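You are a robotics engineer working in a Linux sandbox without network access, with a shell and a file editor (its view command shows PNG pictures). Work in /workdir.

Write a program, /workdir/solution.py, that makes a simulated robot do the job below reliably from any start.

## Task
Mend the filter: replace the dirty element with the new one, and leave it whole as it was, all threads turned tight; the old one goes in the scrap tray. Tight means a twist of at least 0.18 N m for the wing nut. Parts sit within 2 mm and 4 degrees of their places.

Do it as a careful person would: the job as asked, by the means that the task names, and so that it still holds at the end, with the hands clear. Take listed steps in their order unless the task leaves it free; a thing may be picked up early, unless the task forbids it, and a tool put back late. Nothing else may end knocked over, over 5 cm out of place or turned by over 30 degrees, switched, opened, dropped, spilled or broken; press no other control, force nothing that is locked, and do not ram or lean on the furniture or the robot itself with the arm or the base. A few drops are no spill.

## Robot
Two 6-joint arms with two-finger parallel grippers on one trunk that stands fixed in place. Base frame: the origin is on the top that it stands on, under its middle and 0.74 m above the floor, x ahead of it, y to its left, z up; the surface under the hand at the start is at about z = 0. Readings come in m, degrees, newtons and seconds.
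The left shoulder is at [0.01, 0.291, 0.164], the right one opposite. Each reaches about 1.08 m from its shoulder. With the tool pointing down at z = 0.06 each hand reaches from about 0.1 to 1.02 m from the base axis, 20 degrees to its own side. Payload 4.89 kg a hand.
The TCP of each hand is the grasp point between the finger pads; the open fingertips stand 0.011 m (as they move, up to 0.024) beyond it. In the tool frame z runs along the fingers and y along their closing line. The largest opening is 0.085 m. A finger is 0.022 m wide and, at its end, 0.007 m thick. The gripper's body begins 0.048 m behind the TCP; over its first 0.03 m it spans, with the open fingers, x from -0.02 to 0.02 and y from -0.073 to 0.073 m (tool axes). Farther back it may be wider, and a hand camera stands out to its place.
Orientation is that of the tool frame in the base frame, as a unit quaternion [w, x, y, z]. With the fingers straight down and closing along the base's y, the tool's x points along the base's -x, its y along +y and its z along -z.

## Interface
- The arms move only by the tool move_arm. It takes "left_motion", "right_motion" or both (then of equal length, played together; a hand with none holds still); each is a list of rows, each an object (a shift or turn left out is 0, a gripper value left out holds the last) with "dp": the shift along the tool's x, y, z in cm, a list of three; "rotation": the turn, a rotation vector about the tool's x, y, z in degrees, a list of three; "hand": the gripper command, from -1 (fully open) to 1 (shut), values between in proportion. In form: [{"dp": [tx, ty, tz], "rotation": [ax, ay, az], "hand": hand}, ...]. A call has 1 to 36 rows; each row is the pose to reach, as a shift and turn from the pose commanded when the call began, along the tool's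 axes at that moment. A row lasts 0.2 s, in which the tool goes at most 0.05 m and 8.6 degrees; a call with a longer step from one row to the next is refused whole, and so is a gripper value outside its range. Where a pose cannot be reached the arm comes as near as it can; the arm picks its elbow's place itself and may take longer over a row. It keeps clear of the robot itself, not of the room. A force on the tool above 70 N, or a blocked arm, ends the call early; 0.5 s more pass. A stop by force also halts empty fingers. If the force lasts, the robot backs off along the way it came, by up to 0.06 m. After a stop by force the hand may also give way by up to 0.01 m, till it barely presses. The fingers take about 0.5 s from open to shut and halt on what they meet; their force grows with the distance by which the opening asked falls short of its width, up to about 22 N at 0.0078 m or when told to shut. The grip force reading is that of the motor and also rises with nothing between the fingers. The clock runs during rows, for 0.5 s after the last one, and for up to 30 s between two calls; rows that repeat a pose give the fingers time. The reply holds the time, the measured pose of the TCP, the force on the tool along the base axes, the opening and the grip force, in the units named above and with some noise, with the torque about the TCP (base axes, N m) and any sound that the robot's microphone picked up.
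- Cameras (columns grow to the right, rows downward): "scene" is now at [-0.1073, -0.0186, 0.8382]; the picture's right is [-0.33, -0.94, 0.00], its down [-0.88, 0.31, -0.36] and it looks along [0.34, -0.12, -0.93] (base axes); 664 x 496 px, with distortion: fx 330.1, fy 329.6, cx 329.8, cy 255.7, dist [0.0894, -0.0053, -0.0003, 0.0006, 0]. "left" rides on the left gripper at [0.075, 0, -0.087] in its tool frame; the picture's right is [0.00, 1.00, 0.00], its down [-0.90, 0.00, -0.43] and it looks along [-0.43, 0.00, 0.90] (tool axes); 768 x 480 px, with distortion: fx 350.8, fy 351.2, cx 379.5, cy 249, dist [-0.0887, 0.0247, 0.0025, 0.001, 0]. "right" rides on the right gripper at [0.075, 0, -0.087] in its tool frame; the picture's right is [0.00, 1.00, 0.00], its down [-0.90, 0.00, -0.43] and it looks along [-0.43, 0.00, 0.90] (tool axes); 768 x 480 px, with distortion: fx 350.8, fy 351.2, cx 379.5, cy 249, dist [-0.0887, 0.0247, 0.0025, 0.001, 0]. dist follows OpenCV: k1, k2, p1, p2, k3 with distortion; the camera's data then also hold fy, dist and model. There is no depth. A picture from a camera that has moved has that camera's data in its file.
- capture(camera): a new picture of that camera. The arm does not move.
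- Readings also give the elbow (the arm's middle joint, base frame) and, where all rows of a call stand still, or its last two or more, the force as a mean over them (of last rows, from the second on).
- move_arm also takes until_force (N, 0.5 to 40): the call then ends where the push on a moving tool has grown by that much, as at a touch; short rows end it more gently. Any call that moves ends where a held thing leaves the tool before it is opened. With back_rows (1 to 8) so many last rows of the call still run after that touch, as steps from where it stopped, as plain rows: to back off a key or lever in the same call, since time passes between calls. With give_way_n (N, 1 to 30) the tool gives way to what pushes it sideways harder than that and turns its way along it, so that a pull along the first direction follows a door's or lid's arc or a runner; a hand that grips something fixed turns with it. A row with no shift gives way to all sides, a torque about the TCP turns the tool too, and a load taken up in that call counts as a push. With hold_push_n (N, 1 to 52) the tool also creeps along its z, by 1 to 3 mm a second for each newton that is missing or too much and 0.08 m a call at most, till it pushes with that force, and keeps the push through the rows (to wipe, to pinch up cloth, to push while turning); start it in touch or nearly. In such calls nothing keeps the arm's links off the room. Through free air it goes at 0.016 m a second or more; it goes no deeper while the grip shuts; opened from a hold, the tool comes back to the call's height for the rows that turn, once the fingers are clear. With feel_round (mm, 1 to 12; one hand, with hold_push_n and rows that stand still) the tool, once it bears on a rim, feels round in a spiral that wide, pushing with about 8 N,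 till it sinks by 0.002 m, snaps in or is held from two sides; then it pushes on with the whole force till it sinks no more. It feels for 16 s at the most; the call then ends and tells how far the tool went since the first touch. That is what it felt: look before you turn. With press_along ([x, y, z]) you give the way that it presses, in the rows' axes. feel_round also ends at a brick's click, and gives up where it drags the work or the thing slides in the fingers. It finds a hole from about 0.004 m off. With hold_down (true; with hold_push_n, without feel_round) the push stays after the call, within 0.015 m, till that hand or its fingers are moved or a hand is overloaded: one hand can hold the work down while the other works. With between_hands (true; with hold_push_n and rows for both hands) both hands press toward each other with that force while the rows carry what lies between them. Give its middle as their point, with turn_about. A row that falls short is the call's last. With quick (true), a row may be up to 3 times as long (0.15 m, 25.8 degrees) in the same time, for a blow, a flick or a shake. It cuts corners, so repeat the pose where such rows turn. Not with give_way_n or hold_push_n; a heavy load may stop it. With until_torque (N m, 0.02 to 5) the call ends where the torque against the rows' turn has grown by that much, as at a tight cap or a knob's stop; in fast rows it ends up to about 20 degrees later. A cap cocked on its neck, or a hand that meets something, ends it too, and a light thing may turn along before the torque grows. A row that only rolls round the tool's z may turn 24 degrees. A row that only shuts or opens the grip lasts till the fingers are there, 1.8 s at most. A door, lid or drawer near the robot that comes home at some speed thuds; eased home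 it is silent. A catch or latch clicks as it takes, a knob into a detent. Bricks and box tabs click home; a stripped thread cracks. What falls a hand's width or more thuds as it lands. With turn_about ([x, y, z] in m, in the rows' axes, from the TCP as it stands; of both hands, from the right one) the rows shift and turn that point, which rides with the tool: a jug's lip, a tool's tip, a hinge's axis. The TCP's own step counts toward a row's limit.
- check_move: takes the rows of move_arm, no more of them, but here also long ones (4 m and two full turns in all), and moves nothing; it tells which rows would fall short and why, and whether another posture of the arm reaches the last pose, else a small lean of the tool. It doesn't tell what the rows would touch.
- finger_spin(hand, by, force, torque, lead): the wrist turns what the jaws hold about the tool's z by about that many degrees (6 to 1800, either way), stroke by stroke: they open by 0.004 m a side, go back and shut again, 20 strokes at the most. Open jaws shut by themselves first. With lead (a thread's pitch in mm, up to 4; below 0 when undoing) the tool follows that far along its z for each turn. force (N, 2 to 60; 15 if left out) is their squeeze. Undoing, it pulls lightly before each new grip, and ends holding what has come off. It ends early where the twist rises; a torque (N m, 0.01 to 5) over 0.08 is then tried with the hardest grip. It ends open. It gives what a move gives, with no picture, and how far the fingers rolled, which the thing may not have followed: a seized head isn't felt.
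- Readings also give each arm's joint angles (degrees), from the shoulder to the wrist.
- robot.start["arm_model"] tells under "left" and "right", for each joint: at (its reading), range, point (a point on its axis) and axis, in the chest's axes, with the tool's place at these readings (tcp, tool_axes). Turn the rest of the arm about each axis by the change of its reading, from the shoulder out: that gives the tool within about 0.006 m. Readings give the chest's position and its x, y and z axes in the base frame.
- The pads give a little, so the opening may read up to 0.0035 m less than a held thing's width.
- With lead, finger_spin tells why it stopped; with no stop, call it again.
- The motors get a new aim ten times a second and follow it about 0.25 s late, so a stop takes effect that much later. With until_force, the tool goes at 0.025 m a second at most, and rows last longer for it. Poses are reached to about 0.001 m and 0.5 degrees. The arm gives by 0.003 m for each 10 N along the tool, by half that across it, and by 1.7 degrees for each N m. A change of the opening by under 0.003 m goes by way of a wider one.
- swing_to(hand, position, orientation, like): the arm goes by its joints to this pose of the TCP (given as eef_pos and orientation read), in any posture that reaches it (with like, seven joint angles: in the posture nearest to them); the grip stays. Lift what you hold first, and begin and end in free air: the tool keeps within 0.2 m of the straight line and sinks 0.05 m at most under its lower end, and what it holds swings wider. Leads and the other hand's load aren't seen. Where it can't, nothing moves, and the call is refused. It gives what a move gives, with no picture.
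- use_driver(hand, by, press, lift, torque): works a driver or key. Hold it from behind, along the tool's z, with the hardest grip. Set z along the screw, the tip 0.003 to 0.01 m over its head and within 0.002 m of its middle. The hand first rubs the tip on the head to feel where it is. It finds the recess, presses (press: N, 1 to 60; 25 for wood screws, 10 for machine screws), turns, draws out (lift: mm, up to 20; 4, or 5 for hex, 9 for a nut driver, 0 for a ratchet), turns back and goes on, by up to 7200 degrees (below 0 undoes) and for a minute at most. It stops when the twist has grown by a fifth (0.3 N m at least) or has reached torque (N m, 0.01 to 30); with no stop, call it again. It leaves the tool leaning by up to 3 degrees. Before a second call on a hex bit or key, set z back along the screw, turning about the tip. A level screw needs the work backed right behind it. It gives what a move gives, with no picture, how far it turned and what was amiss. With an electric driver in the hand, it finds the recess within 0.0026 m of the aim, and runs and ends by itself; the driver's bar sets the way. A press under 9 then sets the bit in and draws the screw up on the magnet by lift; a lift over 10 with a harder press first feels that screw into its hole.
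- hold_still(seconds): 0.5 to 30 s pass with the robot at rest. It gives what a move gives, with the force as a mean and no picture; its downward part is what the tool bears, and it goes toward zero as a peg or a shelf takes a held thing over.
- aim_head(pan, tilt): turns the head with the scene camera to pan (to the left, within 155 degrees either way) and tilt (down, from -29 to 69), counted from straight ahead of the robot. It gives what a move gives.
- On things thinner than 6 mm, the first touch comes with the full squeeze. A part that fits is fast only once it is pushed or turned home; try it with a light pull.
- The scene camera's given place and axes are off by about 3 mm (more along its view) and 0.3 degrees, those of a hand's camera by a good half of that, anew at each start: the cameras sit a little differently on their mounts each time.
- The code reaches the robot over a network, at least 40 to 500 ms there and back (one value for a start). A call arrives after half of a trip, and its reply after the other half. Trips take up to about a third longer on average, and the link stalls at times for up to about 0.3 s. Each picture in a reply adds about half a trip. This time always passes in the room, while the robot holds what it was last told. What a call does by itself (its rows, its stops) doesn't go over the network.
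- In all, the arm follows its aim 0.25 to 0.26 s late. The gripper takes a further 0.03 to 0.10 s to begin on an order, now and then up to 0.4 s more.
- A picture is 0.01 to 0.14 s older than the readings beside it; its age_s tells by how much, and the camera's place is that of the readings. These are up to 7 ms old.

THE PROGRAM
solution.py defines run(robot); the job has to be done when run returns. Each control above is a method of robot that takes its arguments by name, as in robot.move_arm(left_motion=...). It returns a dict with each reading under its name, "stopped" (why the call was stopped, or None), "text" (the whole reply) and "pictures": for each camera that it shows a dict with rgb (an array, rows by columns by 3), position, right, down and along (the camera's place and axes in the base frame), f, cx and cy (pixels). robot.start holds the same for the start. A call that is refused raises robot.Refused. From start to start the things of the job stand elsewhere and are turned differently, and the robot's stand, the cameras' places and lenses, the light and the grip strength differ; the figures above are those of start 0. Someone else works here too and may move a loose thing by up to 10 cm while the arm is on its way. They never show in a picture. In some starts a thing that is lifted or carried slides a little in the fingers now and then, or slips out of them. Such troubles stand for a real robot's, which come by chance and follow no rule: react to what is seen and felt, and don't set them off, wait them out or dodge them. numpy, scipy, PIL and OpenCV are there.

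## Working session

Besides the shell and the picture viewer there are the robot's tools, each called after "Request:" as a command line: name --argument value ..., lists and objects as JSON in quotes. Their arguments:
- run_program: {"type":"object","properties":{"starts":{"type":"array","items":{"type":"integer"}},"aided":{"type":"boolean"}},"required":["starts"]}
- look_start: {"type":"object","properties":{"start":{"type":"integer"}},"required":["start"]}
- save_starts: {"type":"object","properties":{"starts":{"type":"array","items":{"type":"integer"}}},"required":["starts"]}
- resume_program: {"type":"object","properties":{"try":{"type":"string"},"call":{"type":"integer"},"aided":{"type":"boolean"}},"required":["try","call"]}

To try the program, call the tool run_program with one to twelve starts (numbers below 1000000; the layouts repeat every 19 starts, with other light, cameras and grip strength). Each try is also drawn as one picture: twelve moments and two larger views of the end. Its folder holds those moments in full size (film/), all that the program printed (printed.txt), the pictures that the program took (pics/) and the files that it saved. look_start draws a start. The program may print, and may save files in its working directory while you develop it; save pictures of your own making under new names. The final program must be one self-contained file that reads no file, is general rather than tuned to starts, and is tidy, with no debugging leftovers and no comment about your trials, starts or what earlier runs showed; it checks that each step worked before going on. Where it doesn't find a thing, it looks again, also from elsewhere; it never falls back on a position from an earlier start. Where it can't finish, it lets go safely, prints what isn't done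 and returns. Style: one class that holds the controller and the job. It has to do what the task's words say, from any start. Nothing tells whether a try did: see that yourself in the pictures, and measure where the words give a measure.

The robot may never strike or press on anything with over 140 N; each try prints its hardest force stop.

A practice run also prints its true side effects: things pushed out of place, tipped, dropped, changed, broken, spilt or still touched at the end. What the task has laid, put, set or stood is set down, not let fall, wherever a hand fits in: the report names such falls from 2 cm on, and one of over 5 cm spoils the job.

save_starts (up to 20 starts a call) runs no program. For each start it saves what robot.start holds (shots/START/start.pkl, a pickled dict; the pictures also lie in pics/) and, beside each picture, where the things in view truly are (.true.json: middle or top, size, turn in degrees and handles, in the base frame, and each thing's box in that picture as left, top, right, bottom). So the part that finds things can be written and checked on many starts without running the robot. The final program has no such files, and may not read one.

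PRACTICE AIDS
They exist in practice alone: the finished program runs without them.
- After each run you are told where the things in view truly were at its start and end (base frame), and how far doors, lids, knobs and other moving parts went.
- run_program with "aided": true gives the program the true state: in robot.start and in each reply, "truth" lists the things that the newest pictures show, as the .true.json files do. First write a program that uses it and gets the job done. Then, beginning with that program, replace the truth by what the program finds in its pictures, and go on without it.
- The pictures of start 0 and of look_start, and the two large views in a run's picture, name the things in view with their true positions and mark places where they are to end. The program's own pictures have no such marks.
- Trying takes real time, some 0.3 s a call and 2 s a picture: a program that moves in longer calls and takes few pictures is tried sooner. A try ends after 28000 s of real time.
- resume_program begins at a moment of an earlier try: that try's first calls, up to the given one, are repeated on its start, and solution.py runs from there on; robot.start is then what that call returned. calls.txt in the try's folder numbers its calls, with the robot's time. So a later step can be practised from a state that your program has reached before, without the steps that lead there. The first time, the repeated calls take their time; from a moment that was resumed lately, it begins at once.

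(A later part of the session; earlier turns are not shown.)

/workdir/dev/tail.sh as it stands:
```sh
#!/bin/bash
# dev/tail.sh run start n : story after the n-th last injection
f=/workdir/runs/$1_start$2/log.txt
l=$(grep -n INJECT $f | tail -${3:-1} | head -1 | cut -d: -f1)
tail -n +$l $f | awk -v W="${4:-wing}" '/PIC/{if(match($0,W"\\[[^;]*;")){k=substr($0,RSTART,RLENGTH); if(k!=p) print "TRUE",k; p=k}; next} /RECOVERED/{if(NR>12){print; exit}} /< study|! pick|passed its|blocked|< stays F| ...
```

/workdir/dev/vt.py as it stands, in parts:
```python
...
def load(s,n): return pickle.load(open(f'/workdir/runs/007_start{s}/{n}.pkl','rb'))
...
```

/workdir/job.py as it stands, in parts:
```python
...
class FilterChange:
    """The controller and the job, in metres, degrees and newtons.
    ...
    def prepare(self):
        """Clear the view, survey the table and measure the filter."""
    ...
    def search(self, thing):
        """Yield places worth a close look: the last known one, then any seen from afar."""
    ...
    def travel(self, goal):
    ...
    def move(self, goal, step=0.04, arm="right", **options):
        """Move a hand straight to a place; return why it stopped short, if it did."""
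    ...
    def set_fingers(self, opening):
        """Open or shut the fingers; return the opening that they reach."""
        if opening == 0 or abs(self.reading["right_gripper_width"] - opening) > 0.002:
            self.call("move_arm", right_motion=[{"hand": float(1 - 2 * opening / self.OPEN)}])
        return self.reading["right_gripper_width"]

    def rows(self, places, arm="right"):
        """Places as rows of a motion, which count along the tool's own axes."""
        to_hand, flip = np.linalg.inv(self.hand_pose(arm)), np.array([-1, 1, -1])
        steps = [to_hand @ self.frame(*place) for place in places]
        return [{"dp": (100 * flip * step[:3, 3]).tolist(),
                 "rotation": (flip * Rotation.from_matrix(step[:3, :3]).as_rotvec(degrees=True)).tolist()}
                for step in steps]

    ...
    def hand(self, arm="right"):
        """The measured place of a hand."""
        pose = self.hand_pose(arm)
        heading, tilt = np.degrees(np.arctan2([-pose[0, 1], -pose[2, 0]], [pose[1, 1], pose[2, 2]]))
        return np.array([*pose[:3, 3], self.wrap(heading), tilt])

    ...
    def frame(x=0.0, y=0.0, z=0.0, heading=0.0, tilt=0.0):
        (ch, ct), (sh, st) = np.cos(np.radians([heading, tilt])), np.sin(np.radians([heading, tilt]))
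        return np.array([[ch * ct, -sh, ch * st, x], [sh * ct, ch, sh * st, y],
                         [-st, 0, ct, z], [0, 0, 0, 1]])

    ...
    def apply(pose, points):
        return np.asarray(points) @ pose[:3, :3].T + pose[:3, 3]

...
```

View /workdir/runs/020_start14/film.png

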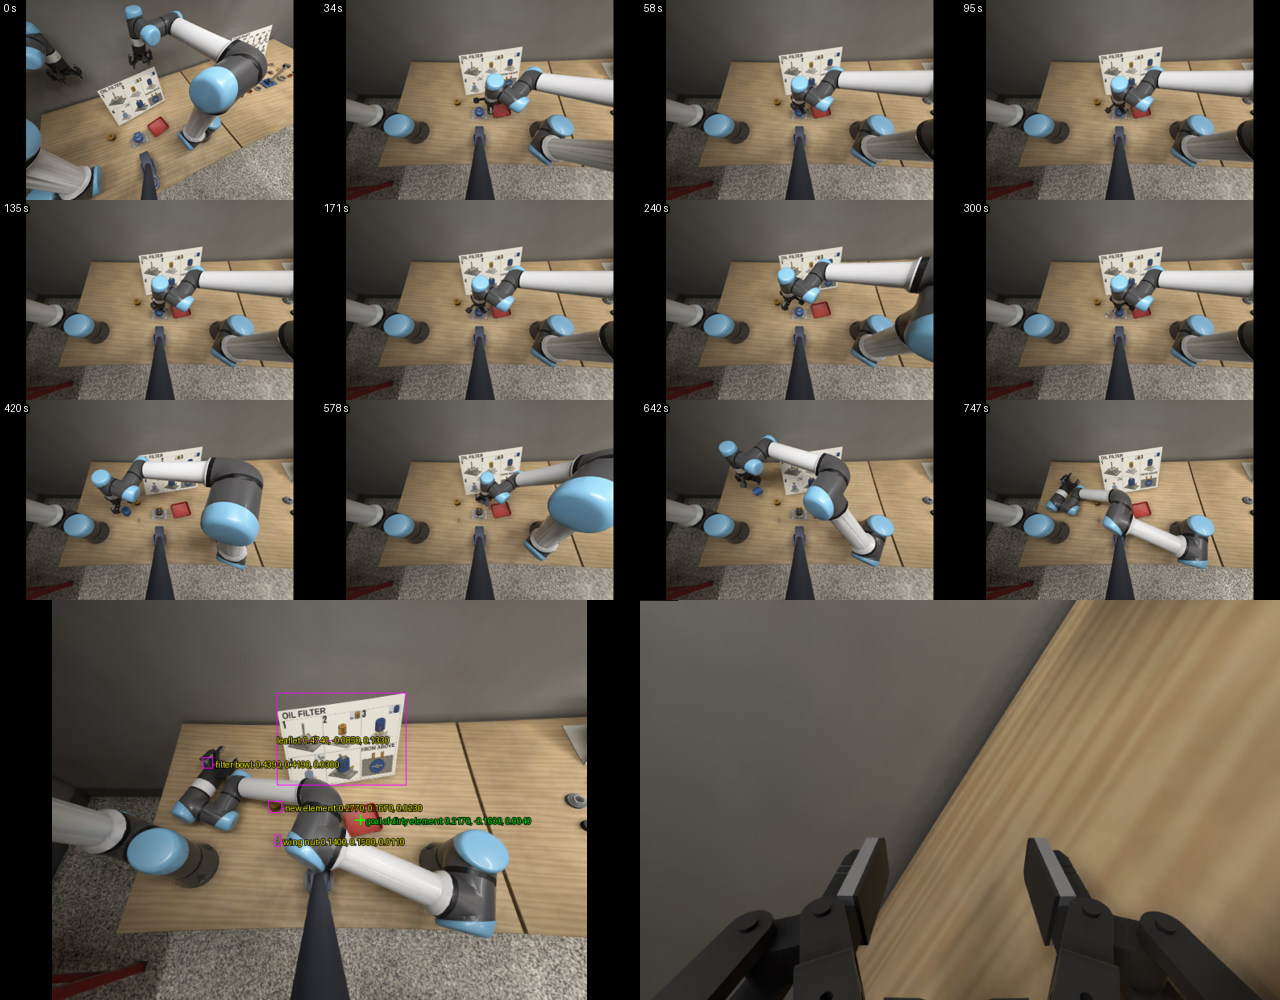

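```bash
cd /workdir && grep -n "" runs/020_start12/log.txt | grep -v "best_heading\|fit " | cut -c1-200 | tail -75 | head -42; cat runs/020_start12/printed.txt | head -3; grep -h "\. check" runs/0*/log.txt | sed 's/.*row [0-9]*: //; s/;.*//' | sort | uniq -c | sort -rn | head
```

```text
450:    . check right hand would fall short: row 7, 8, 9, 10, 11, 12 (row 7: joint 3 at its end (1 is at the shoulder); short by 0.003 m and 8.0 degrees; no clear posture reach
451:    . #306 move t417.9 [0.3031 0.2945 0.1674 96 16] w0.0576 f39 F[0.3, -1.3, -1.3] Tz-0.02   
452:    . #307 move t421.9 [0.3188 0.2995 0.1682 180 60] w0.0576 f40 F[-0.2, 0.4, 0.2] Tz-0.02   
453:    . #308 move t423.1 [0.3188 0.2999 0.1057 180 60] w0.0576 f39 F[-0.3, -0.6, -0.4] Tz-0.01   
454:    > put_down [0.3186 0.3000 0.0401 180 60]
455:     . #309 move t426.1 [0.3184 0.3008 0.0548 180 60] w0.0576 f40 F[0.6, 0.3, -0.9] Tz0.04 {'until_force': 4}  
456:     . #310 move t428.7 [0.3188 0.3008 0.0400 180 60] w0.0576 f40 F[0.0, -0.4, 0.9] Tz0.01 {'until_force': 3} stopped in row 10 (right hand): the force on the tool changed by as much as was asked;
457:     . #311 move t429.6 [0.3188 0.3008 0.0399 180 60] w0.0778 f0 F[0.6, -0.2, 0.5] Tz0.00   
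458:     . #312 move t430.8 [0.3176 0.2998 0.1349 180 60] w0.0778 f0 F[0.7, 0.2, -0.3] Tz0.01   
459:    < put_down True
460:   < set_aside True cpu2.9
461:  < set_right None cpu3.2
462: < fetch False cpu5.2
463: > fetch bowl
464:  > is_seated bowl
465:   . #313 move t431.8 [0.3177 0.2998 0.1350 180 60] w0.0853 f0 F[-0.3, -0.4, 0.3] Tz-0.01   
466:   . check right hand would fall short: row 5, 8 (row 5: the arm would meet the robot's body; short by 0.086 m and 46.0 degrees; another posture of the arm reaches the las
467:   . check right hand would fall short: row 5, 6, 7, 8, 9, 10, 11, 12 (row 5: the arm would meet the robot's body; short by 0.086 m and 54.0 degrees; another posture of th
468:   . #317 move t433.2 [0.3181 0.3002 0.1457 180 60] w0.0853 f0 F[0.2, -1.0, 0.0] Tz-0.01   
469:   . #318 move t433.9 [0.3169 0.2987 0.1454 179 60] w0.0853 f0 F[0.2, -0.4, 0.4] Tz0.00   
470:   ! is_seated Refused('row 1 steps farther than a row can; nothing moved')
471:  ! fetch Refused('row 1 steps farther than a row can; nothing moved')
472: ! bring Refused('row 1 steps farther than a row can; nothing moved')
473:Traceback (most recent call last):
474:  File "solution.py", line 1111, in run
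475:    try: job.run()
476:         ~~~~~~~^^
477:  File "solution.py", line 1139, in run
478:    job.bring(part,drop if k<COUNT-1 else job.set_aside); print(n[0],end=' '); log('RECOVERED after %d'%n[0])
479:    ~~~~~~~~~^^^^^^^^^^^^^^^^^^^^^^^^^^^^^^^^^^^^^^^^^^^
480:  File "solution.py", line 1088, in g
481:    try: r=fn(*a,**k)
482:           ~~^^^^^^^^
483:  File "solution.py", line 162, in bring
484:    if self.fetch(part) and deliver(part):
485:       ~~~~~~~~~~^^^^^^
486:  File "solution.py", line 1133, in fetch2
487:    def fetch2(p): n[0]+=1; return fetch(p)
488:                                   ~~~~~^^^
489:  File "solution.py", line 1088, in g
490:    try: r=fn(*a,**k)
491:           ~~^^^^^^^^
 "solution.py", line 951, in move
    stop = self.call("move_arm", **{f"{arm}_motion": rows}, **options)
  File "solution.py", line 980, in call
    342 joint 6 at its end (1 is at the shoulder)
    270 joint 3 at its end (1 is at the shoulder)
     40 the arm would meet the other arm
     16 the arm can't take that pose from this posture
     11 the arm is stretched
      8 the arm would meet the robot's body
      1 joint 3, 6 at its end (1 is at the shoulder)
```

```bash
cd /workdir && ls shots | tr '\n' ' '; python3 - <<'EOF'
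import json,glob,pickle
for s in range(19):
    fs=glob.glob(f'/workdir/runs/0*_start{s}/log.txt')
    import re
    for f in sorted(fs):
        t=open(f).read()
        m={k:re.search(k+r'\[([^\]]*)\] y(-?\d+)',t) for k in ('new','filter','scrap')}
        if all(m.values()):
            print(s,{k:(v.group(1),v.group(2)) for k,v in m.items()}); break
p=pickle.load(open(sorted(glob.glob('/workdir/shots/*/start.pkl'))[0],'rb'))
print(p['arm_model']['right'])
EOF
```

```text
0 1 10 11 12 13 14 15 16 17 18 2 3 4 5 6 7 8 9 0 {'new': ('0.136, 0.101, 0.023', '9'), 'filter': ('0.185, 0.0, 0.06', '-90'), 'scrap': ('0.109, -0.164, 0.013', '-56')}
1 {'new': ('0.31, 0.202, 0.023', '136'), 'filter': ('0.185, 0.1, 0.06', '-90'), 'scrap': ('0.186, -0.133, 0.013', '-53')}
2 {'new': ('0.159, 0.215, 0.023', '64'), 'filter': ('0.235, 0.05, 0.06', '-90'), 'scrap': ('0.202, -0.136, 0.013', '-83')}
3 {'new': ('0.217, 0.259, 0.023', '114'), 'filter': ('0.235, 0.1, 0.06', '-90'), 'scrap': ('0.224, -0.038, 0.013', '-74')}
4 {'new': ('0.091, 0.14, 0.023', '59'), 'filter': ('0.185, 0.1, 0.06', '-90'), 'scrap': ('0.326, -0.099, 0.013', '-80')}
5 {'new': ('0.324, 0.066, 0.023', '80'), 'filter': ('0.185, 0.1, 0.06', '-90'), 'scrap': ('0.176, -0.089, 0.013', '-95')}
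6 {'new': ('0.202, 0.126, 0.023', '100'), 'filter': ('0.185, 0.0, 0.06', '-90'), 'scrap': ('0.237, -0.127, 0.013', '-64')}
7 {'new': ('0.163, 0.23, 0.023', '-46'), 'filter': ('0.235, 0.05, 0.06', '-90'), 'scrap': ('0.206, -0.136, 0.013', '-121')}
8 {'new': ('0.208, 0.178, 0.023', '62'), 'filter': ('0.185, 0.0, 0.06', '-90'), 'scrap': ('0.139, -0.153, 0.013', '-101')}
9 {'new': ('0.339, 0.033, 0.023', '4'), 'filter': ('0.235, 0.0, 0.06', '-90'), 'scrap': ('0.276, -0.129, 0.013', '-78')}
10 {'new': ('0.113, 0.194, 0.023', '-175'), 'filter': ('0.235, 0.1, 0.06', '-90'), 'scrap': ('0.203, -0.04, 0.013', '-100')}
11 {'new': ('0.268, 0.182, 0.023', '-146'), 'filter': ('0.235, 0.05, 0.06', '-90'), 'scrap': ('0.218, -0.092, 0.013', '-70')}
12 {'new': ('0.098, 0.125, 0.023', '69'), 'filter': ('0.135, 0.0, 0.06', '-90'), 'scrap': ('0.099, -0.152, 0.013', '-113')}
13 {'new': ('0.217, 0.258, 0.023', '115'), 'filter': ('0.185, 0.1, 0.06', '-90'), 'scrap': ('0.159, -0.117, 0.013', '-120')}
14 {'new': ('0.277, 0.167, 0.023', '-150'), 'filter': ('0.185, 0.0, 0.06', '-90'), 'scrap': ('0.217, -0.158, 0.013', '-77')}
15 {'new': ('0.343, 0.133, 0.023', '-96'), 'filter': ('0.235, 0.1, 0.06', '-90'), 'scrap': ('0.28, -0.033, 0.013', '-68')}
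17 {'new': ('0.202, 0.169, 0.023', '21'), 'filter': ('0.235, 0.05, 0.06', '-90'), 'scrap': ('0.308, -0.146, 0.013', '-95')}
18 {'new': ('0.16, 0.172, 0.023', '46'), 'filter': ('0.185, 0.05, 0.06', '-90'), 'scrap': ('0.202, -0.123, 0.013', '-109')}
{'at': [7.59, -2.05, 0.0, 88.91, 86.85, 90.0, 7.59], 'range': [[-170.0, 170.0], [-95.0, 112.0], [0.0, 0.0], [2.0, 164.0], [-66.0, 273.0], [-170.0, 170.0], [-175.0, 175.0]], 'point': [[0.06, -0.42, 0.0], [0.0418, -0.2832, 0.0], [0.0418, -0.2832, 0.0], [0.044, -0.4151, 0.4248], [0.4319, -0.3634, 0.4463], [0.4152, -0.2375, 0.4463], [0.5143, -0.2243, 0.3463]], 'axis': [[0.0, 0.0, 1.0], [-0.1321, 0.9912, 0.0], [0.0, 0.0, 0.0], [-0.1321, 0.9912, 0.0], [0.1321, -0.9912, 0.0], [-0.9912, -0.1321, 0.0001], [-0.0001, 0.0, -1.0]], 'slides': [False, False, False, False, False, False, False], 'tcp': [0.5143, -0.2243, 0.2042], 'tool_axes': [[-1.0, 0.0, 0.0001], [0.0, 1.0, 0.0], [-0.0001, 0.0, -1.0]]}
```

```bash
cd /workdir && cat > dev/x2.py <<'EOF'

def elbow(j,place):
    pose=j.frame(*place); wrist=j.apply(pose,(0,0,0.242)); sh=np.array([0.06,-0.42,0.164]); reach=(wrist-sh)[:2]
    bearing=np.arctan2(reach[1],reach[0])-np.arcsin(0.134/max(np.linalg.norm(reach),0.134))
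    left=np.array([-np.sin(bearing),np.cos(bearing),0]); ahead=np.array([np.cos(bearing),np.sin(bearing),0])
    out=np.cross(left,pose[:3,2]); bend=wrist-0.1*out/np.linalg.norm(out)
    r,z=(bend-sh)@ahead,(bend-sh)[2]; d=np.hypot(r,z)
    a=np.arctan2(z,r)+np.arccos(np.clip((0.425**2+d*d-0.392**2)/(2*0.425*d),-1,1))
    e=sh+0.425*(np.cos(a)*ahead+(0,0,np.sin(a)))
    return e,ahead,left,d
def run(robot):
    j=FilterChange(robot); j.prepare()
    j.travel([0.25,0.25,0.2,45,0])
    print(j.reading['right_elbow'],elbow(j,j.hand())[0])
    for z in (0.04,0.15):
      for y in (0.15,0.2,0.25,0.3,0.35,0.4):
        last=None
        for x in np.arange(0.3,-0.05,-0.01):
            pl=np.array([x,y,z,120,0]); t=robot.check_move(right_motion=j.rows([pl]))['text']
            if 'every row' not in t:
                e,ah,le,d=elbow(j,pl); print('z%.2f y%.2f x%.2f'%(z,y,x),'mast ahead %.3f left %.3f ez %.2f'%(-e[:2]@ah[:2],-e[:2]@le[:2],e[2]),t.split('row 1:')[1][:45]); break
    for pl in ([0.409,0.3,0.145,165,60],[0.409,0.3,0.04,165,60],[0.3187,0.3,0.135,180,60],[0.3187,0.3,0.04,180,60],[0.3687,0.3132,0.168,98,23],[0.113,0.194,0.04,90,0],[0.091,0.14,0.04,90,0],[0.163,0.23,0.04,90,0]):
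        e,ah,le,d=elbow(j,pl); print(pl,'mast ahead %.3f left %.3f ez %.2f d %.2f'%(-e[:2]@ah[:2],-e[:2]@le[:2],e[2],d))
EOF
cat job.py dev/x2.py > solution.py
```

```text
(no output)
```

Request:
run_program --starts '[14]' --aided true

```text
start 14: the program ran to its end; ended at 59 s after 331 calls; force stops 0; side effects: none; picture: runs/024_start14/film.png
truly, at the start (base frame, m): new element middle [0.277, 0.167, 0.023], turned -150.0 degrees; filter bowl middle [0.185, 0.0, 0.06], turned -90.0 degrees; wing nut middle [0.185, 0.0, 0.101], turned -90.0 degrees; scrap tray top [0.217, -0.158, 0.004], turned -77.0 degrees; leaflet middle [0.474, -0.085, 0.133], turned -80.0 degrees; scrap tray middle [0.217, -0.158, 0.013], turned -77.0 degrees
truly, at the end (base frame, m): new element middle [0.277, 0.167, 0.023], turned -150.0 degrees; filter bowl middle [0.185, 0.0, 0.06], turned -90.0 degrees; wing nut middle [0.185, 0.0, 0.101], turned -90.0 degrees; scrap tray top [0.217, -0.158, 0.004], turned -77.0 degrees; leaflet middle [0.474, -0.085, 0.133], turned -80.0 degrees
[0.147, -0.2323, 0.5366] [ 0.15206743 -0.23859301  0.53714889]
z0.04 y0.15 x0.03 mast ahead 0.230 left 0.136 ez 0.55  the arm would meet the robot's body; short b
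z0.04 y0.30 x0.11 mast ahead 0.116 left 0.164 ez 0.49  the arm would meet the other arm; short by 0
z0.04 y0.35 x0.17 mast ahead 0.068 left 0.187 ez 0.45  the arm would meet the other arm; short by 0
z0.04 y0.40 x0.20 mast ahead 0.029 left 0.193 ez 0.41  the arm would meet the robot's body; short b
z0.15 y0.15 x-0.01 mast ahead 0.299 left 0.107 ez 0.57  the arm would meet the robot's body; short b
z0.15 y0.35 x0.14 mast ahead 0.106 left 0.173 ez 0.48  the arm would meet the other arm; short by 0
z0.15 y0.40 x0.18 mast ahead 0.054 left 0.184 ez 0.43  the arm would meet the other arm; short by 0
[0.409, 0.3, 0.145, 165, 60] mast ahead 0.042 left 0.203 ez 0.43 d 0.68
[0.409, 0.3, 0.04, 165, 60] mast ahead 0.007 left 0.203 ez 0.38 d 0.68
[0.3187, 0.3, 0.135, 180, 60] mast ahead 0.083 left 0.164 ez 0.46 d 0.62
[0.3187, 0.3, 0.04, 180, 60] mast ahead 0.042 left 0.164 ez 0.41 d 0.62
[0.3687, 0.3132, 0.168, 98, 23] mast ahead -0.053 left 0.253 ez 0.32 d 0.82
[0.113, 0.194, 0.04, 90, 0] mast ahead 0.179 left 0.183 ez 0.54 d 0.52
[0.091, 0.14, 0.04, 90, 0] mast ahead 0.220 left 0.180 ez 0.56 d 0.46
[0.163, 0.23, 0.04, 90, 0] mast ahead 0.139 left 0.205 ez 0.52 d 0.56
```

```bash
cd /workdir && python3 - <<'EOF'
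import pickle,glob
for f in sorted(glob.glob('/workdir/runs/020_start14/v0*.pkl'))[-2:]:
    p=pickle.load(open(f,'rb')); print({k:v for k,v in p['state'].items() if 'right' in k})
EOF
grep -n "#54[0-9] \|#55[0-2] \|#5[0-3][0-9] " runs/020_start14/log.txt | cut -c1-150 | tail -8
sed -i '/^def run(robot):$/,$d' dev/x2.py; cat >> dev/x2.py <<'EOF'
def run(robot):
    j=FilterChange(robot); j.prepare()
    def p():
        r=j.reading; e,ah,le,d=elbow(j,j.hand()); print(np.round(j.hand(),3).tolist(),r['right_joint angles'],r['right_elbow'],e.round(3),r['right_ft_force'],r['stopped'], r['text'][:150] if 'short' in r['text'] else '')
    j.travel([0.36,0.316,0.1675,82,15]); p()
    j.move([0.409,0.3,0.168,165,60]); p(); print(j.reading['text'][:700])
    j.move([0.409,0.3,0.105,165,60]); p()
    j.move([0.409,0.3,0.041,165,60],step=0.01); p()
    j.move([0.409,0.3,0.145,165,60]); p()
    j.set_fingers(0.06); p()
    j.set_fingers(0.085); p()
    j.move([0.409,0.3,0.146,165,60]); p()
EOF
cat job.py dev/x2.py > solution.py
```

```text
{'right_eef_pos': [0.3102, 0.3324, 0.093], 'right_orientation': [0.259, 0.002, 0.966, -0.003], 'right_ft_force': [0.2, -0.6, 0.7], 'right_ft_torque': [-0.02, 0.04, 0.01], 'right_gripper_width': 0.0745, 'right_finger_force': 0.1, 'right_joint angles': [70.2, 45.8, 0.0, 70.8, 127.3, 118.3, 67.8], 'right_elbow': [0.158, -0.1327, 0.4589], "right joints allow a turn about the tool's z of": [100.0, -240.0]}
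{'right_eef_pos': [0.3104, 0.3325, 0.0294], 'right_orientation': [0.259, 0.003, 0.966, -0.004], 'right_ft_force': [0.0, 0.0, -0.4], 'right_ft_torque': [0.01, -0.02, 0.03], 'right_gripper_width': 0.0745, 'right_finger_force': 0.1, 'right_joint angles': [70.2, 50.3, 0.0, 72.8, 133.8, 118.2, 67.8], 'right_elbow': [0.1655, -0.1104, 0.4377], "right joints allow a turn about the tool's z of": [100.0, -240.0]}
1312:    . #510 move t707.7 [0.3103 0.3330 0.1444 -1 -30] w0.0745 f0 F[-0.6, -0.2, 0.1] Tz0.00   
1313:    . #511 move t708.8 [0.3102 0.3324 0.0930 -0 -30] w0.0745 f0 F[0.2, -0.6, 0.7] Tz0.01   
1318:    . #513 move t710.0 [0.3104 0.3334 0.0921 -1 -30] w0.0745 f0 F[0.5, 0.3, 0.0] Tz0.03   
1319:    . #514 move t714.0 [0.3104 0.3325 0.0294 -0 -30] w0.0745 f0 F[0.0, 0.0, -0.4] Tz0.03 {'until_force': 5}  
1324:    . #516 move t715.8 [0.3103 0.3325 0.0297 -0 -30] w0.0577 f29 F[0.4, 0.2, 0.8] Tz0.03   
1325:    . #517 move t718.1 [0.3103 0.3328 0.0363 -0 -30] w0.0577 f28 F[0.2, -0.2, -1.1] Tz0.00 {'until_force': 25}  
1328:    . #518 move t719.7 [0.3096 0.3339 0.1689 -0 -30] w0.0577 f28 F[-0.3, -0.3, -1.7] Tz-0.03   
1361:    . #552 move t730.0 [0.3604 0.3160 0.1675 82 15] w0.0577 f29 F[-0.1, 0.2, -0.4] Tz0.00   
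```

Request:
run_program --starts '[14]' --aided true

```text
start 14: the program ran to its end; ended at 49 s after 29 calls; force stops 0; side effects: none; picture: runs/025_start14/film.png
truly, at the start (base frame, m): new element middle [0.277, 0.167, 0.023], turned -150.0 degrees; filter bowl middle [0.185, 0.0, 0.06], turned -90.0 degrees; wing nut middle [0.185, 0.0, 0.101], turned -90.0 degrees; scrap tray top [0.217, -0.158, 0.004], turned -77.0 degrees; leaflet middle [0.474, -0.085, 0.133], turned -80.0 degrees; scrap tray middle [0.217, -0.158, 0.013], turned -77.0 degrees
truly, at the end (base frame, m): new element middle [0.277, 0.167, 0.023], turned -150.0 degrees; filter bowl middle [0.185, 0.0, 0.06], turned -90.0 degrees; leaflet middle [0.474, -0.085, 0.133], turned -80.0 degrees
 56.7, 0.0, 29.2, 72.3, 95.7, -21.6] [0.2311, -0.1075, 0.4006] [ 0.238 -0.113  0.398] [-0.3, 0.8, 0.3] None 
[0.37, 0.31, 0.169, 101.595, 25.223] [62.0, 71.1, 0.0, 1.1, 52.4, 105.8, -36.8] [0.2398, -0.0632, 0.3025] [ 0.249 -0.064  0.298] [-0.9, -0.4, -0.6] None t: 40.8
left_eef_pos: [-0.3788, 0.7513, 0.4008]
left_orientation: [0.002, 0.966, -0.258, 0.0]
left_ft_force: [0.4, 0.4, 0.7]
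left_ft_torque: [-0.01, 0
t: 40.8
left_eef_pos: [-0.3788, 0.7513, 0.4008]
left_orientation: [0.002, 0.966, -0.258, 0.0]
left_ft_force: [0.4, 0.4, 0.7]
left_ft_torque: [-0.01, 0.0, 0.02]
left_gripper_width: 0.085
left_finger_force: 0.1
left_joint angles: [-157.0, 6.2, 0.0, 75.5, 81.6, 90.2, -6.9]
left_elbow: [0.0196, 0.4423, 0.588]
right_eef_pos: [0.3702, 0.3097, 0.1686]
right_orientation: [0.137, 0.756, -0.617, 0.17]
right_ft_force: [-0.9, -0.4, -0.6]
right_ft_torque: [0.06, -0.01, 0.0]
right_gripper_width: 0.0851
right_finger_force: 0.0
right_joint angles: [62.0, 71.1, 0.0, 1.1, 52.4, 105.8, -36.8]
right_elbow: [0.2398, -0.0632, 0.3025]
right hand out of reach, approached as far as the arm can: row 5 (row 5: joint 3
[0.408, 0.301, 0.107, 162.631, 58.803] [69.5, 54.0, 0.0, 65.2, 124.6, 148.7, -96.4] [0.1738, -0.0961, 0.4135] [ 0.181 -0.098  0.414] [0.3, 1.0, -0.6] None 
[0.408, 0.301, 0.101, 163.251, 58.759] [69.4, 54.3, 0.0, 65.8, 126.1, 148.6, -97.3] [0.1775, -0.0956, 0.4113] [ 0.181 -0.097  0.412] [0.3, 0.3, -0.4] None t: 45.2
left_eef_pos: [-0.3788, 0.7513, 0.4009]
left_orientation: [0.002, 0.966, -0.258, 0.0]
left_ft_force: [0.5, 0.2, -0.5]
left_ft_torque: [-0.02, 
[0.408, 0.301, 0.102, 163.207, 58.736] [69.4, 54.3, 0.0, 65.7, 126.2, 148.6, -97.3] [0.1775, -0.0956, 0.4113] [ 0.181 -0.097  0.412] [-0.7, 0.4, 0.4] None t: 46.0
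left_eef_pos: [-0.3788, 0.7513, 0.4009]
left_orientation: [0.002, 0.966, -0.258, 0.0]
left_ft_force: [1.0, -0.1, -0.3]
left_ft_torque: [-0.03,
[0.408, 0.301, 0.102, 163.207, 58.736] [69.4, 54.3, 0.0, 65.7, 126.2, 148.6, -97.3] [0.1775, -0.0956, 0.4113] [ 0.181 -0.097  0.412] [0.2, -0.4, 0.2] None 
[0.408, 0.301, 0.102, 163.207, 58.736] [69.4, 54.3, 0.0, 65.7, 126.2, 148.6, -97.3] [0.1775, -0.0956, 0.4113] [ 0.181 -0.097  0.412] [0.6, 0.2, 0.4] None 
[0.408, 0.301, 0.102, 163.207, 58.736] [69.4, 54.3, 0.0, 65.7, 126.2, 148.6, -97.3] [0.1775, -0.0956, 0.4113] [ 0.181 -0.097  0.412] [-0.3, -0.3, 0.6] None t: 48.7
left_eef_pos: [-0.3788, 0.7513, 0.4009]
left_orientation: [0.002, 0.966, -0.258, 0.0]
left_ft_force: [0.1, 0.9, -0.6]
left_ft_torque: [-0.04,
```

```bash
cd /workdir && grep -n "out of reach\|short" runs/025_start14/printed.txt | cut -c1-400; python3 - <<'EOF'
import sys; sys.path.insert(0,'/workdir/dev')
from PIL import Image
import glob
fs=sorted(glob.glob('/workdir/runs/025_start14/film/*')); print(fs[-3:])
EOF
```

```text
24:right hand out of reach, approached as far as the arm can: row 5 (row 5: joint 3
['/workdir/runs/025_start14/film/09_41s.png', '/workdir/runs/025_start14/film/10_46s.png', '/workdir/runs/025_start14/film/11_49s.png']
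```

View /workdir/runs/025_start14/film.png

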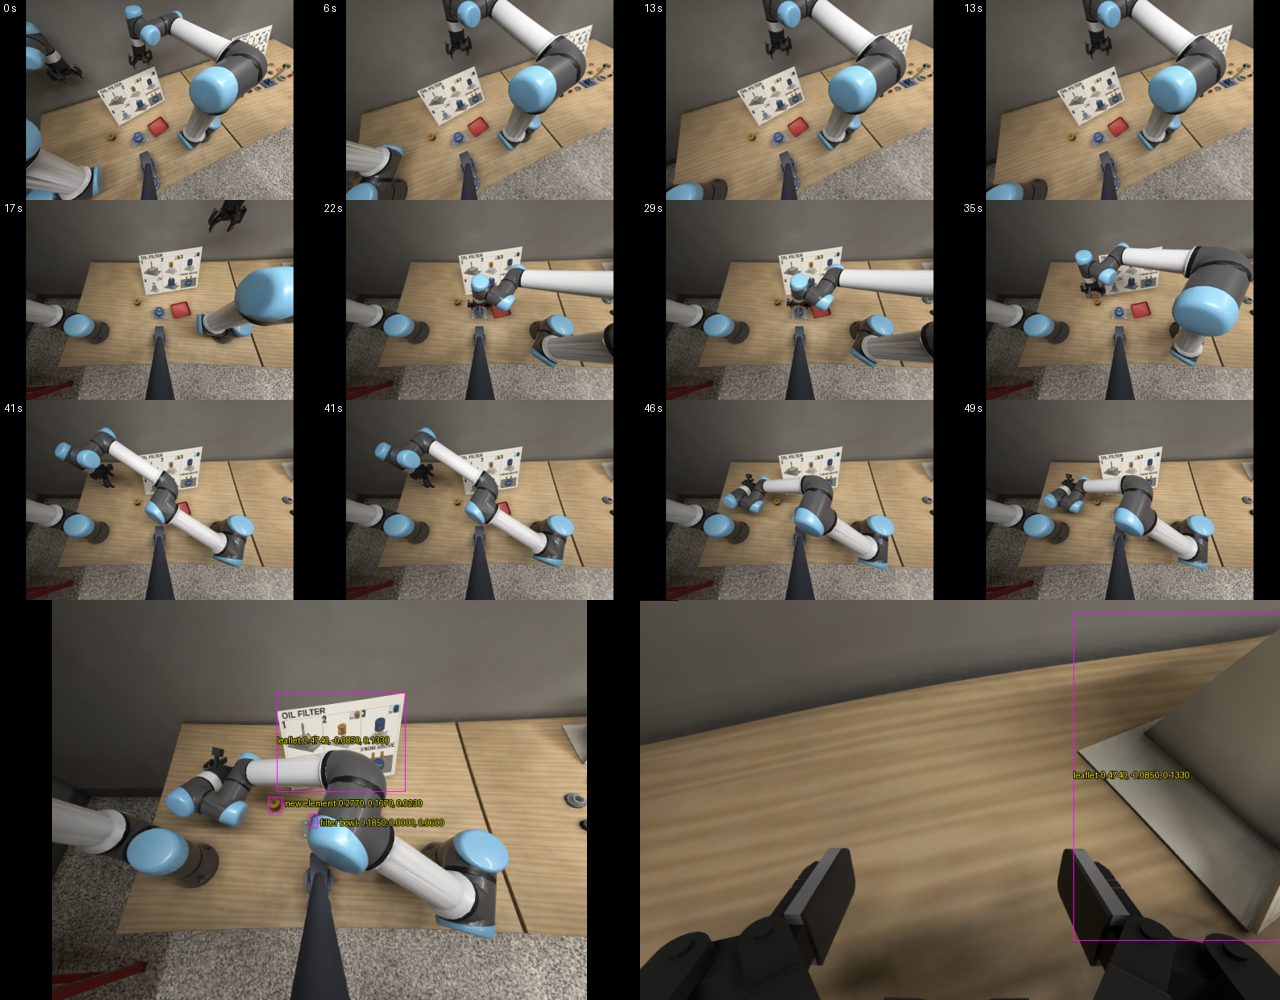

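```bash
cd /workdir && dev/tail.sh 020 1 1 filter | head -30; echo; dev/tail.sh 020 7 1 filter | head -60; cat runs/020_start1/printed.txt runs/020_start7/printed.txt
```

```text
 LOST bowl
TRUE filter[0.645, -0.305, 0.029] y76 t90;
 < locate False cpu2.1 [0.2060 0.0524 0.0300 0 0]
COUNTS {'LOST:bowl': 3, 'is_seated:bowl': 8, 'study:bowl': 7, 'pick:bowl': 3, 'put_down': 1, 'stays:bowl': 2, 

 LOST bowl
TRUE filter[0.096, -0.123, 0.029] y-25 t90;
 < study (0.9569,[0.0970 -0.1242 0.0290 65 90]) cpu1.5
 ! pick no room
 ! pick no room
 pick: . #295 [0.1009 -0.1152 0.0361 65 30] w0.0744 f0 F[-0.1, 0.0 STOP
 . #294 [0.1010 -0.1152 0.0921 65 30] w0.0744 f0 F[-0.8, -0. False
 < study (0.9557,[0.0967 -0.1243 0.0290 65 90]) cpu2.2
 ! pick no room
 ! pick no room
 pick: . #319 [0.0997 -0.1156 0.0339 65 0] w0.0743 f0 F[-0.7, -0.6 STOP
 . #318 [0.1013 -0.1160 0.0899 65 -0] w0.0743 f0 F[0.0, 0.3, False
 < study (0.9585,[0.0968 -0.1241 0.0290 65 90]) cpu2.1
 ! pick no room
 ! pick no room
 ! pick no room
 pick: . #342 [0.0978 -0.1239 0.0429 155 0] w0.0766 f0 F[0.0, -0.3 
 . #346 [0.0965 -0.1247 0.0503 154 0] w0.0596 f31 F[-0.2, -0 True
 > set_aside bowl 269.7 0.1372
TRUE filter[0.355, -0.329, 0.029] y165 t90;
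 < study (0.9563,[0.3554 -0.3303 0.0290 -105 90]) cpu1.6
 pick: . #379 [0.3529 -0.3405 0.0306 75 -30] w0.0739 f0 F[0.5, -0. 
 . #383 [0.3532 -0.3393 0.0360 75 -30] w0.0576 f31 F[-0.1, 0 True
 > set_aside bowl 360.3 60
TRUE filter[0.442, 0.36, 0.03] y-76 t0;
 < study (0.9484,[0.4422 0.3587 0.0300 0 0]) cpu2.4
 ! pick no room
 ! pick no room
 ! pick no room
 ! pick no room
TRUE filter[0.496, 0.292, 0.03] y-76 t0;
 < stays False
 pick: 
 . #454 [0.4384 0.3609 0.1449 150 20] w0.0744 f0 F[0.8, 0.3, False
 < study (0.9281,[0.4966 0.2902 0.0300 0 0]) cpu3.3
 ! pick no room
 ! pick no room
 ! pick no room
 ! pick no room
 ! pick no room
 ! pick no room
COUNTS {'LOST:wing nut': 1, 'study:wing nut': 3, 'stays:wing nut': 1, 'pick:wing nut': 1, 'LOST:bowl': 1, 'is_
4 3 FAIL the bowl is not in sight
{'LOST:bowl': 3, 'is_seated:bowl': 8, 'study:bowl': 7, 'pick:bowl': 3, 'put_down': 1, 'stays:bowl': 2, 'locate:bowl': 1} pics 55
FAIL there is no room to grip the bowl
{'LOST:wing nut': 1, 'study:wing nut': 3, 'stays:wing nut': 1, 'pick:wing nut': 1, 'LOST:bowl': 1, 'is_seated:bowl': 6, 'study:bowl': 6, 'pick:bowl': 3, 'stays:bowl': 1} pics 50
```

```bash
cd /workdir && tail -n 120 runs/020_start7/log.txt | grep -v "fit \|PIC" | cut -c1-170 | awk '/\. check/{n++; if(n%6!=1) next} {print}' | head -70; python3 - <<'EOF'
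import pickle,glob
f=sorted(glob.glob('/workdir/runs/020_start7/v0*.pkl'))[-1]
p=pickle.load(open(f,'rb')); print(p['places'])
EOF
```

```text
    . check right hand would fall short: row 7, 8, 9, 10, 11, 12 (row 7: joint 3 at its end (1 is at the shoulder); short by 0.011 m and 1.0 degrees; no clear posture rea
    . check right hand would fall short: row 8, 9 (row 8: joint 3 at its end (1 is at the shoulder); short by 0.024 m and 4.0 degrees; another posture of the arm reaches 
    . #423 move t555.9 [0.3524 -0.3409 0.2482 75 -30] w0.0576 f30 F[-0.4, -0.2, -1.0] Tz0.03   
    . #424 move t559.2 [0.3990 0.0244 0.2475 122 17] w0.0576 f30 F[0.6, 0.1, -1.3] Tz0.01   
    . #425 move t562.3 [0.4396 0.3611 0.2480 165 60] w0.0576 f30 F[-0.2, 0.8, -1.8] Tz0.00   
    . #426 move t564.1 [0.4401 0.3606 0.1059 165 60] w0.0576 f31 F[0.1, -0.5, -0.6] Tz-0.01   
    > put_down [0.4394 0.3602 0.0407 165 60]
     . #427 move t567.2 [0.4394 0.3596 0.0551 165 60] w0.0576 f30 F[0.9, -0.9, -0.7] Tz0.02 {'until_force': 4}  
     . #428 move t569.7 [0.4391 0.3604 0.0430 165 60] w0.0576 f30 F[-0.3, -0.4, -0.2] Tz0.00 {'until_force': 3} stopped in row 9 (right hand): the force on the tool chang
     . #429 move t570.8 [0.4391 0.3605 0.0429 165 60] w0.0776 f0 F[0.2, 0.0, -0.3] Tz0.04   
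     . #430 move t572.4 [0.4399 0.3609 0.1446 165 60] w0.0776 f0 F[-0.3, -0.1, -0.2] Tz0.00   
    < put_down True
   < set_aside True cpu7.1
  < set_right None cpu7.4
 < fetch False cpu9.4
 > fetch bowl
  > is_seated bowl
   . #431 move t573.5 [0.4399 0.3609 0.1443 165 60] w0.0851 f0 F[-1.2, -0.2, -0.8] Tz0.00   
   . #433 move t577.8 [0.3343 0.2000 0.1445 79 29] w0.0851 f0 F[-0.1, -0.3, 1.1] Tz0.00   
   . #434 move t581.6 [0.2341 0.0497 0.1460 0 -0] w0.0851 f0 F[0.2, 0.8, 0.2] Tz0.03   
  < is_seated False
  > locate bowl
   > examine bowl [0.4397 0.3602 0.0300 255 0] 0
    . #437 move t585.4 [0.4407 0.3601 0.1442 -0 0] w0.0851 f0 F[-0.5, -0.4, 0.8] Tz0.01   
    > study bowl <obj> [0.4434 0.3582 0.0300 0 0]
     . #441 move t589.5 [0.4429 0.3583 0.1448 86 -0] w0.0851 f0 F[-0.4, 0.7, 0.3] Tz-0.01   
     . #442 move t592.5 [0.4427 0.3587 0.1442 165 0] w0.0851 f0 F[0.3, 0.2, -0.7] Tz0.04   
    < study (0.9484,[0.4422 0.3587 0.0300 0 0]) cpu2.4
   < examine (0.9484,[0.4422 0.3587 0.0300 0 0]) cpu2.6
  < locate True cpu2.6 [0.4422 0.3587 0.0300 0 0]
  > pick bowl <20> 0.054 0.03
   ! pick LookupError('the hand has no room to reach in')
  > set_right bowl
   > pick bowl ([0.4427 0.3587 0.0404 180 -30],[0.4430 0.3587 0.0401 0 60]) 0.052 0.016
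    ! pick LookupError('the hand has no room to reach in')
   > pick bowl ([0.4424 0.3587 0.0405 180 -15],[0.4428 0.3587 0.0403 0 45]) 0.052 0.016
    ! pick LookupError('the hand has no room to reach in')
   > pick bowl ([0.4422 0.3587 0.0405 180 0],[0.4427 0.3587 0.0404 0 30],[0.4422 0.3587 0.0405 0 0]) 0.052 0.016
    ! pick LookupError('the hand has no room to reach in')
   > pick bowl <36> 0.0087 0.016
    . check right hand would fall short: row 8, 9, 10, 11, 12 (row 8: joint 3 at its end (1 is at the shoulder); short by 0.002 m and 127.0 degrees; no clear posture reac
    . #453 move t599.9 [0.4427 0.3587 0.1442 165 0] w0.0744 f0 F[0.2, -1.0, 0.8] Tz-0.01   
    . #454 move t601.8 [0.4384 0.3609 0.1449 150 20] w0.0744 f0 F[0.8, 0.3, 0.0] Tz0.01   
    . #455 move t603.2 [0.4386 0.3604 0.0938 150 20] w0.0744 f0 F[-0.6, 0.9, 0.2] Tz-0.01   
    > stays bowl
    < stays False
    . #457 move t604.8 [0.4380 0.3613 0.0943 150 20] w0.0744 f0 F[0.5, -0.7, 0.2] Tz0.02   
   < pick False
  < set_right None cpu1.6
 < fetch False cpu4.7
 > fetch bowl
  > is_seated bowl
   . #458 move t605.9 [0.4380 0.3613 0.0943 150 20] w0.0854 f0 F[0.1, -0.6, 0.5] Tz0.00   
   . #460 move t607.6 [0.4378 0.3615 0.1455 150 20] w0.0854 f0 F[-0.1, 0.1, -0.3] Tz-0.02   
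   . #461 move t610.8 [0.3356 0.2050 0.1458 75 10] w0.0854 f0 F[-1.3, -0.4, -0.5] Tz-0.01   
   . #462 move t613.9 [0.2356 0.0515 0.1436 -0 -0] w0.0854 f0 F[-0.6, -0.1, -0.4] Tz0.04   
  < is_seated False
  > locate bowl
   > examine bowl [0.4422 0.3587 0.0300 0 0] 0
    . #465 move t617.6 [0.4411 0.3593 0.1442 0 0] w0.0854 f0 F[-0.2, -0.3, -0.2] Tz0.01   
    . #468 move t621.0 [0.4962 0.2884 0.1451 -60 0] w0.0854 f0 F[-1.1, -0.5, 0.2] Tz0.01   
    > study bowl <obj> [0.4973 0.2891 0.0300 0 0]
     . #472 move t625.0 [0.4969 0.2880 0.3054 -60 0] w0.0854 f0 F[-0.3, 0.3, -0.6] Tz0.03   
     . #473 move t629.3 [0.4972 0.2889 0.3042 60 -0] w0.0854 f0 F[0.1, 0.8, -0.4] Tz0.00   
     . #474 move t631.0 [0.4969 0.2899 0.1464 60 0] w0.0854 f0 F[-0.7, 0.3, 0.4] Tz0.01   
    < study (0.9281,[0.4966 0.2902 0.0300 0 0]) cpu3.3
   < examine (0.9281,[0.4966 0.2902 0.0300 0 0]) cpu3.9
  < locate True cpu3.9 [0.4966 0.2902 0.0300 0 0]
  > pick bowl <20> 0.054 0.03
   ! pick LookupError('the hand has no room to reach in')
{'wing nut': array([2.90100218e-01, 2.40645900e-01, 1.12500000e-02, 1.80080983e+02,
       0.00000000e+00]), 'bowl': array([0.44217919, 0.35867466, 0.03      , 0.        , 0.        ]), 'old element': array([0.23577463, 0.04841395, 0.0585    , 0.        , 0.        ]), 'new element': array([0.16620676, 0.22733395, 0.0225    , 0.        , 0.        ]), 'scrap tray': array([ 2.10733810e-01, -1.38166764e-01,  1.25000000e-02,  5.96402275e+01,
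        0.00000000e+00]), 'leaflet': array([ 4.87910688e-01, -3.03504724e-03,  1.32442139e-01,  1.46530938e+01,
        0.00000000e+00]), 'filter base': array([0.23497081, 0.05013385, 0.003     , 0.        , 0.        ]), 'mast': array([0., 0., 0., 0., 0.]), 'wall': array([0.72, 0.  , 0.  , 0.  , 0.  ])}
```

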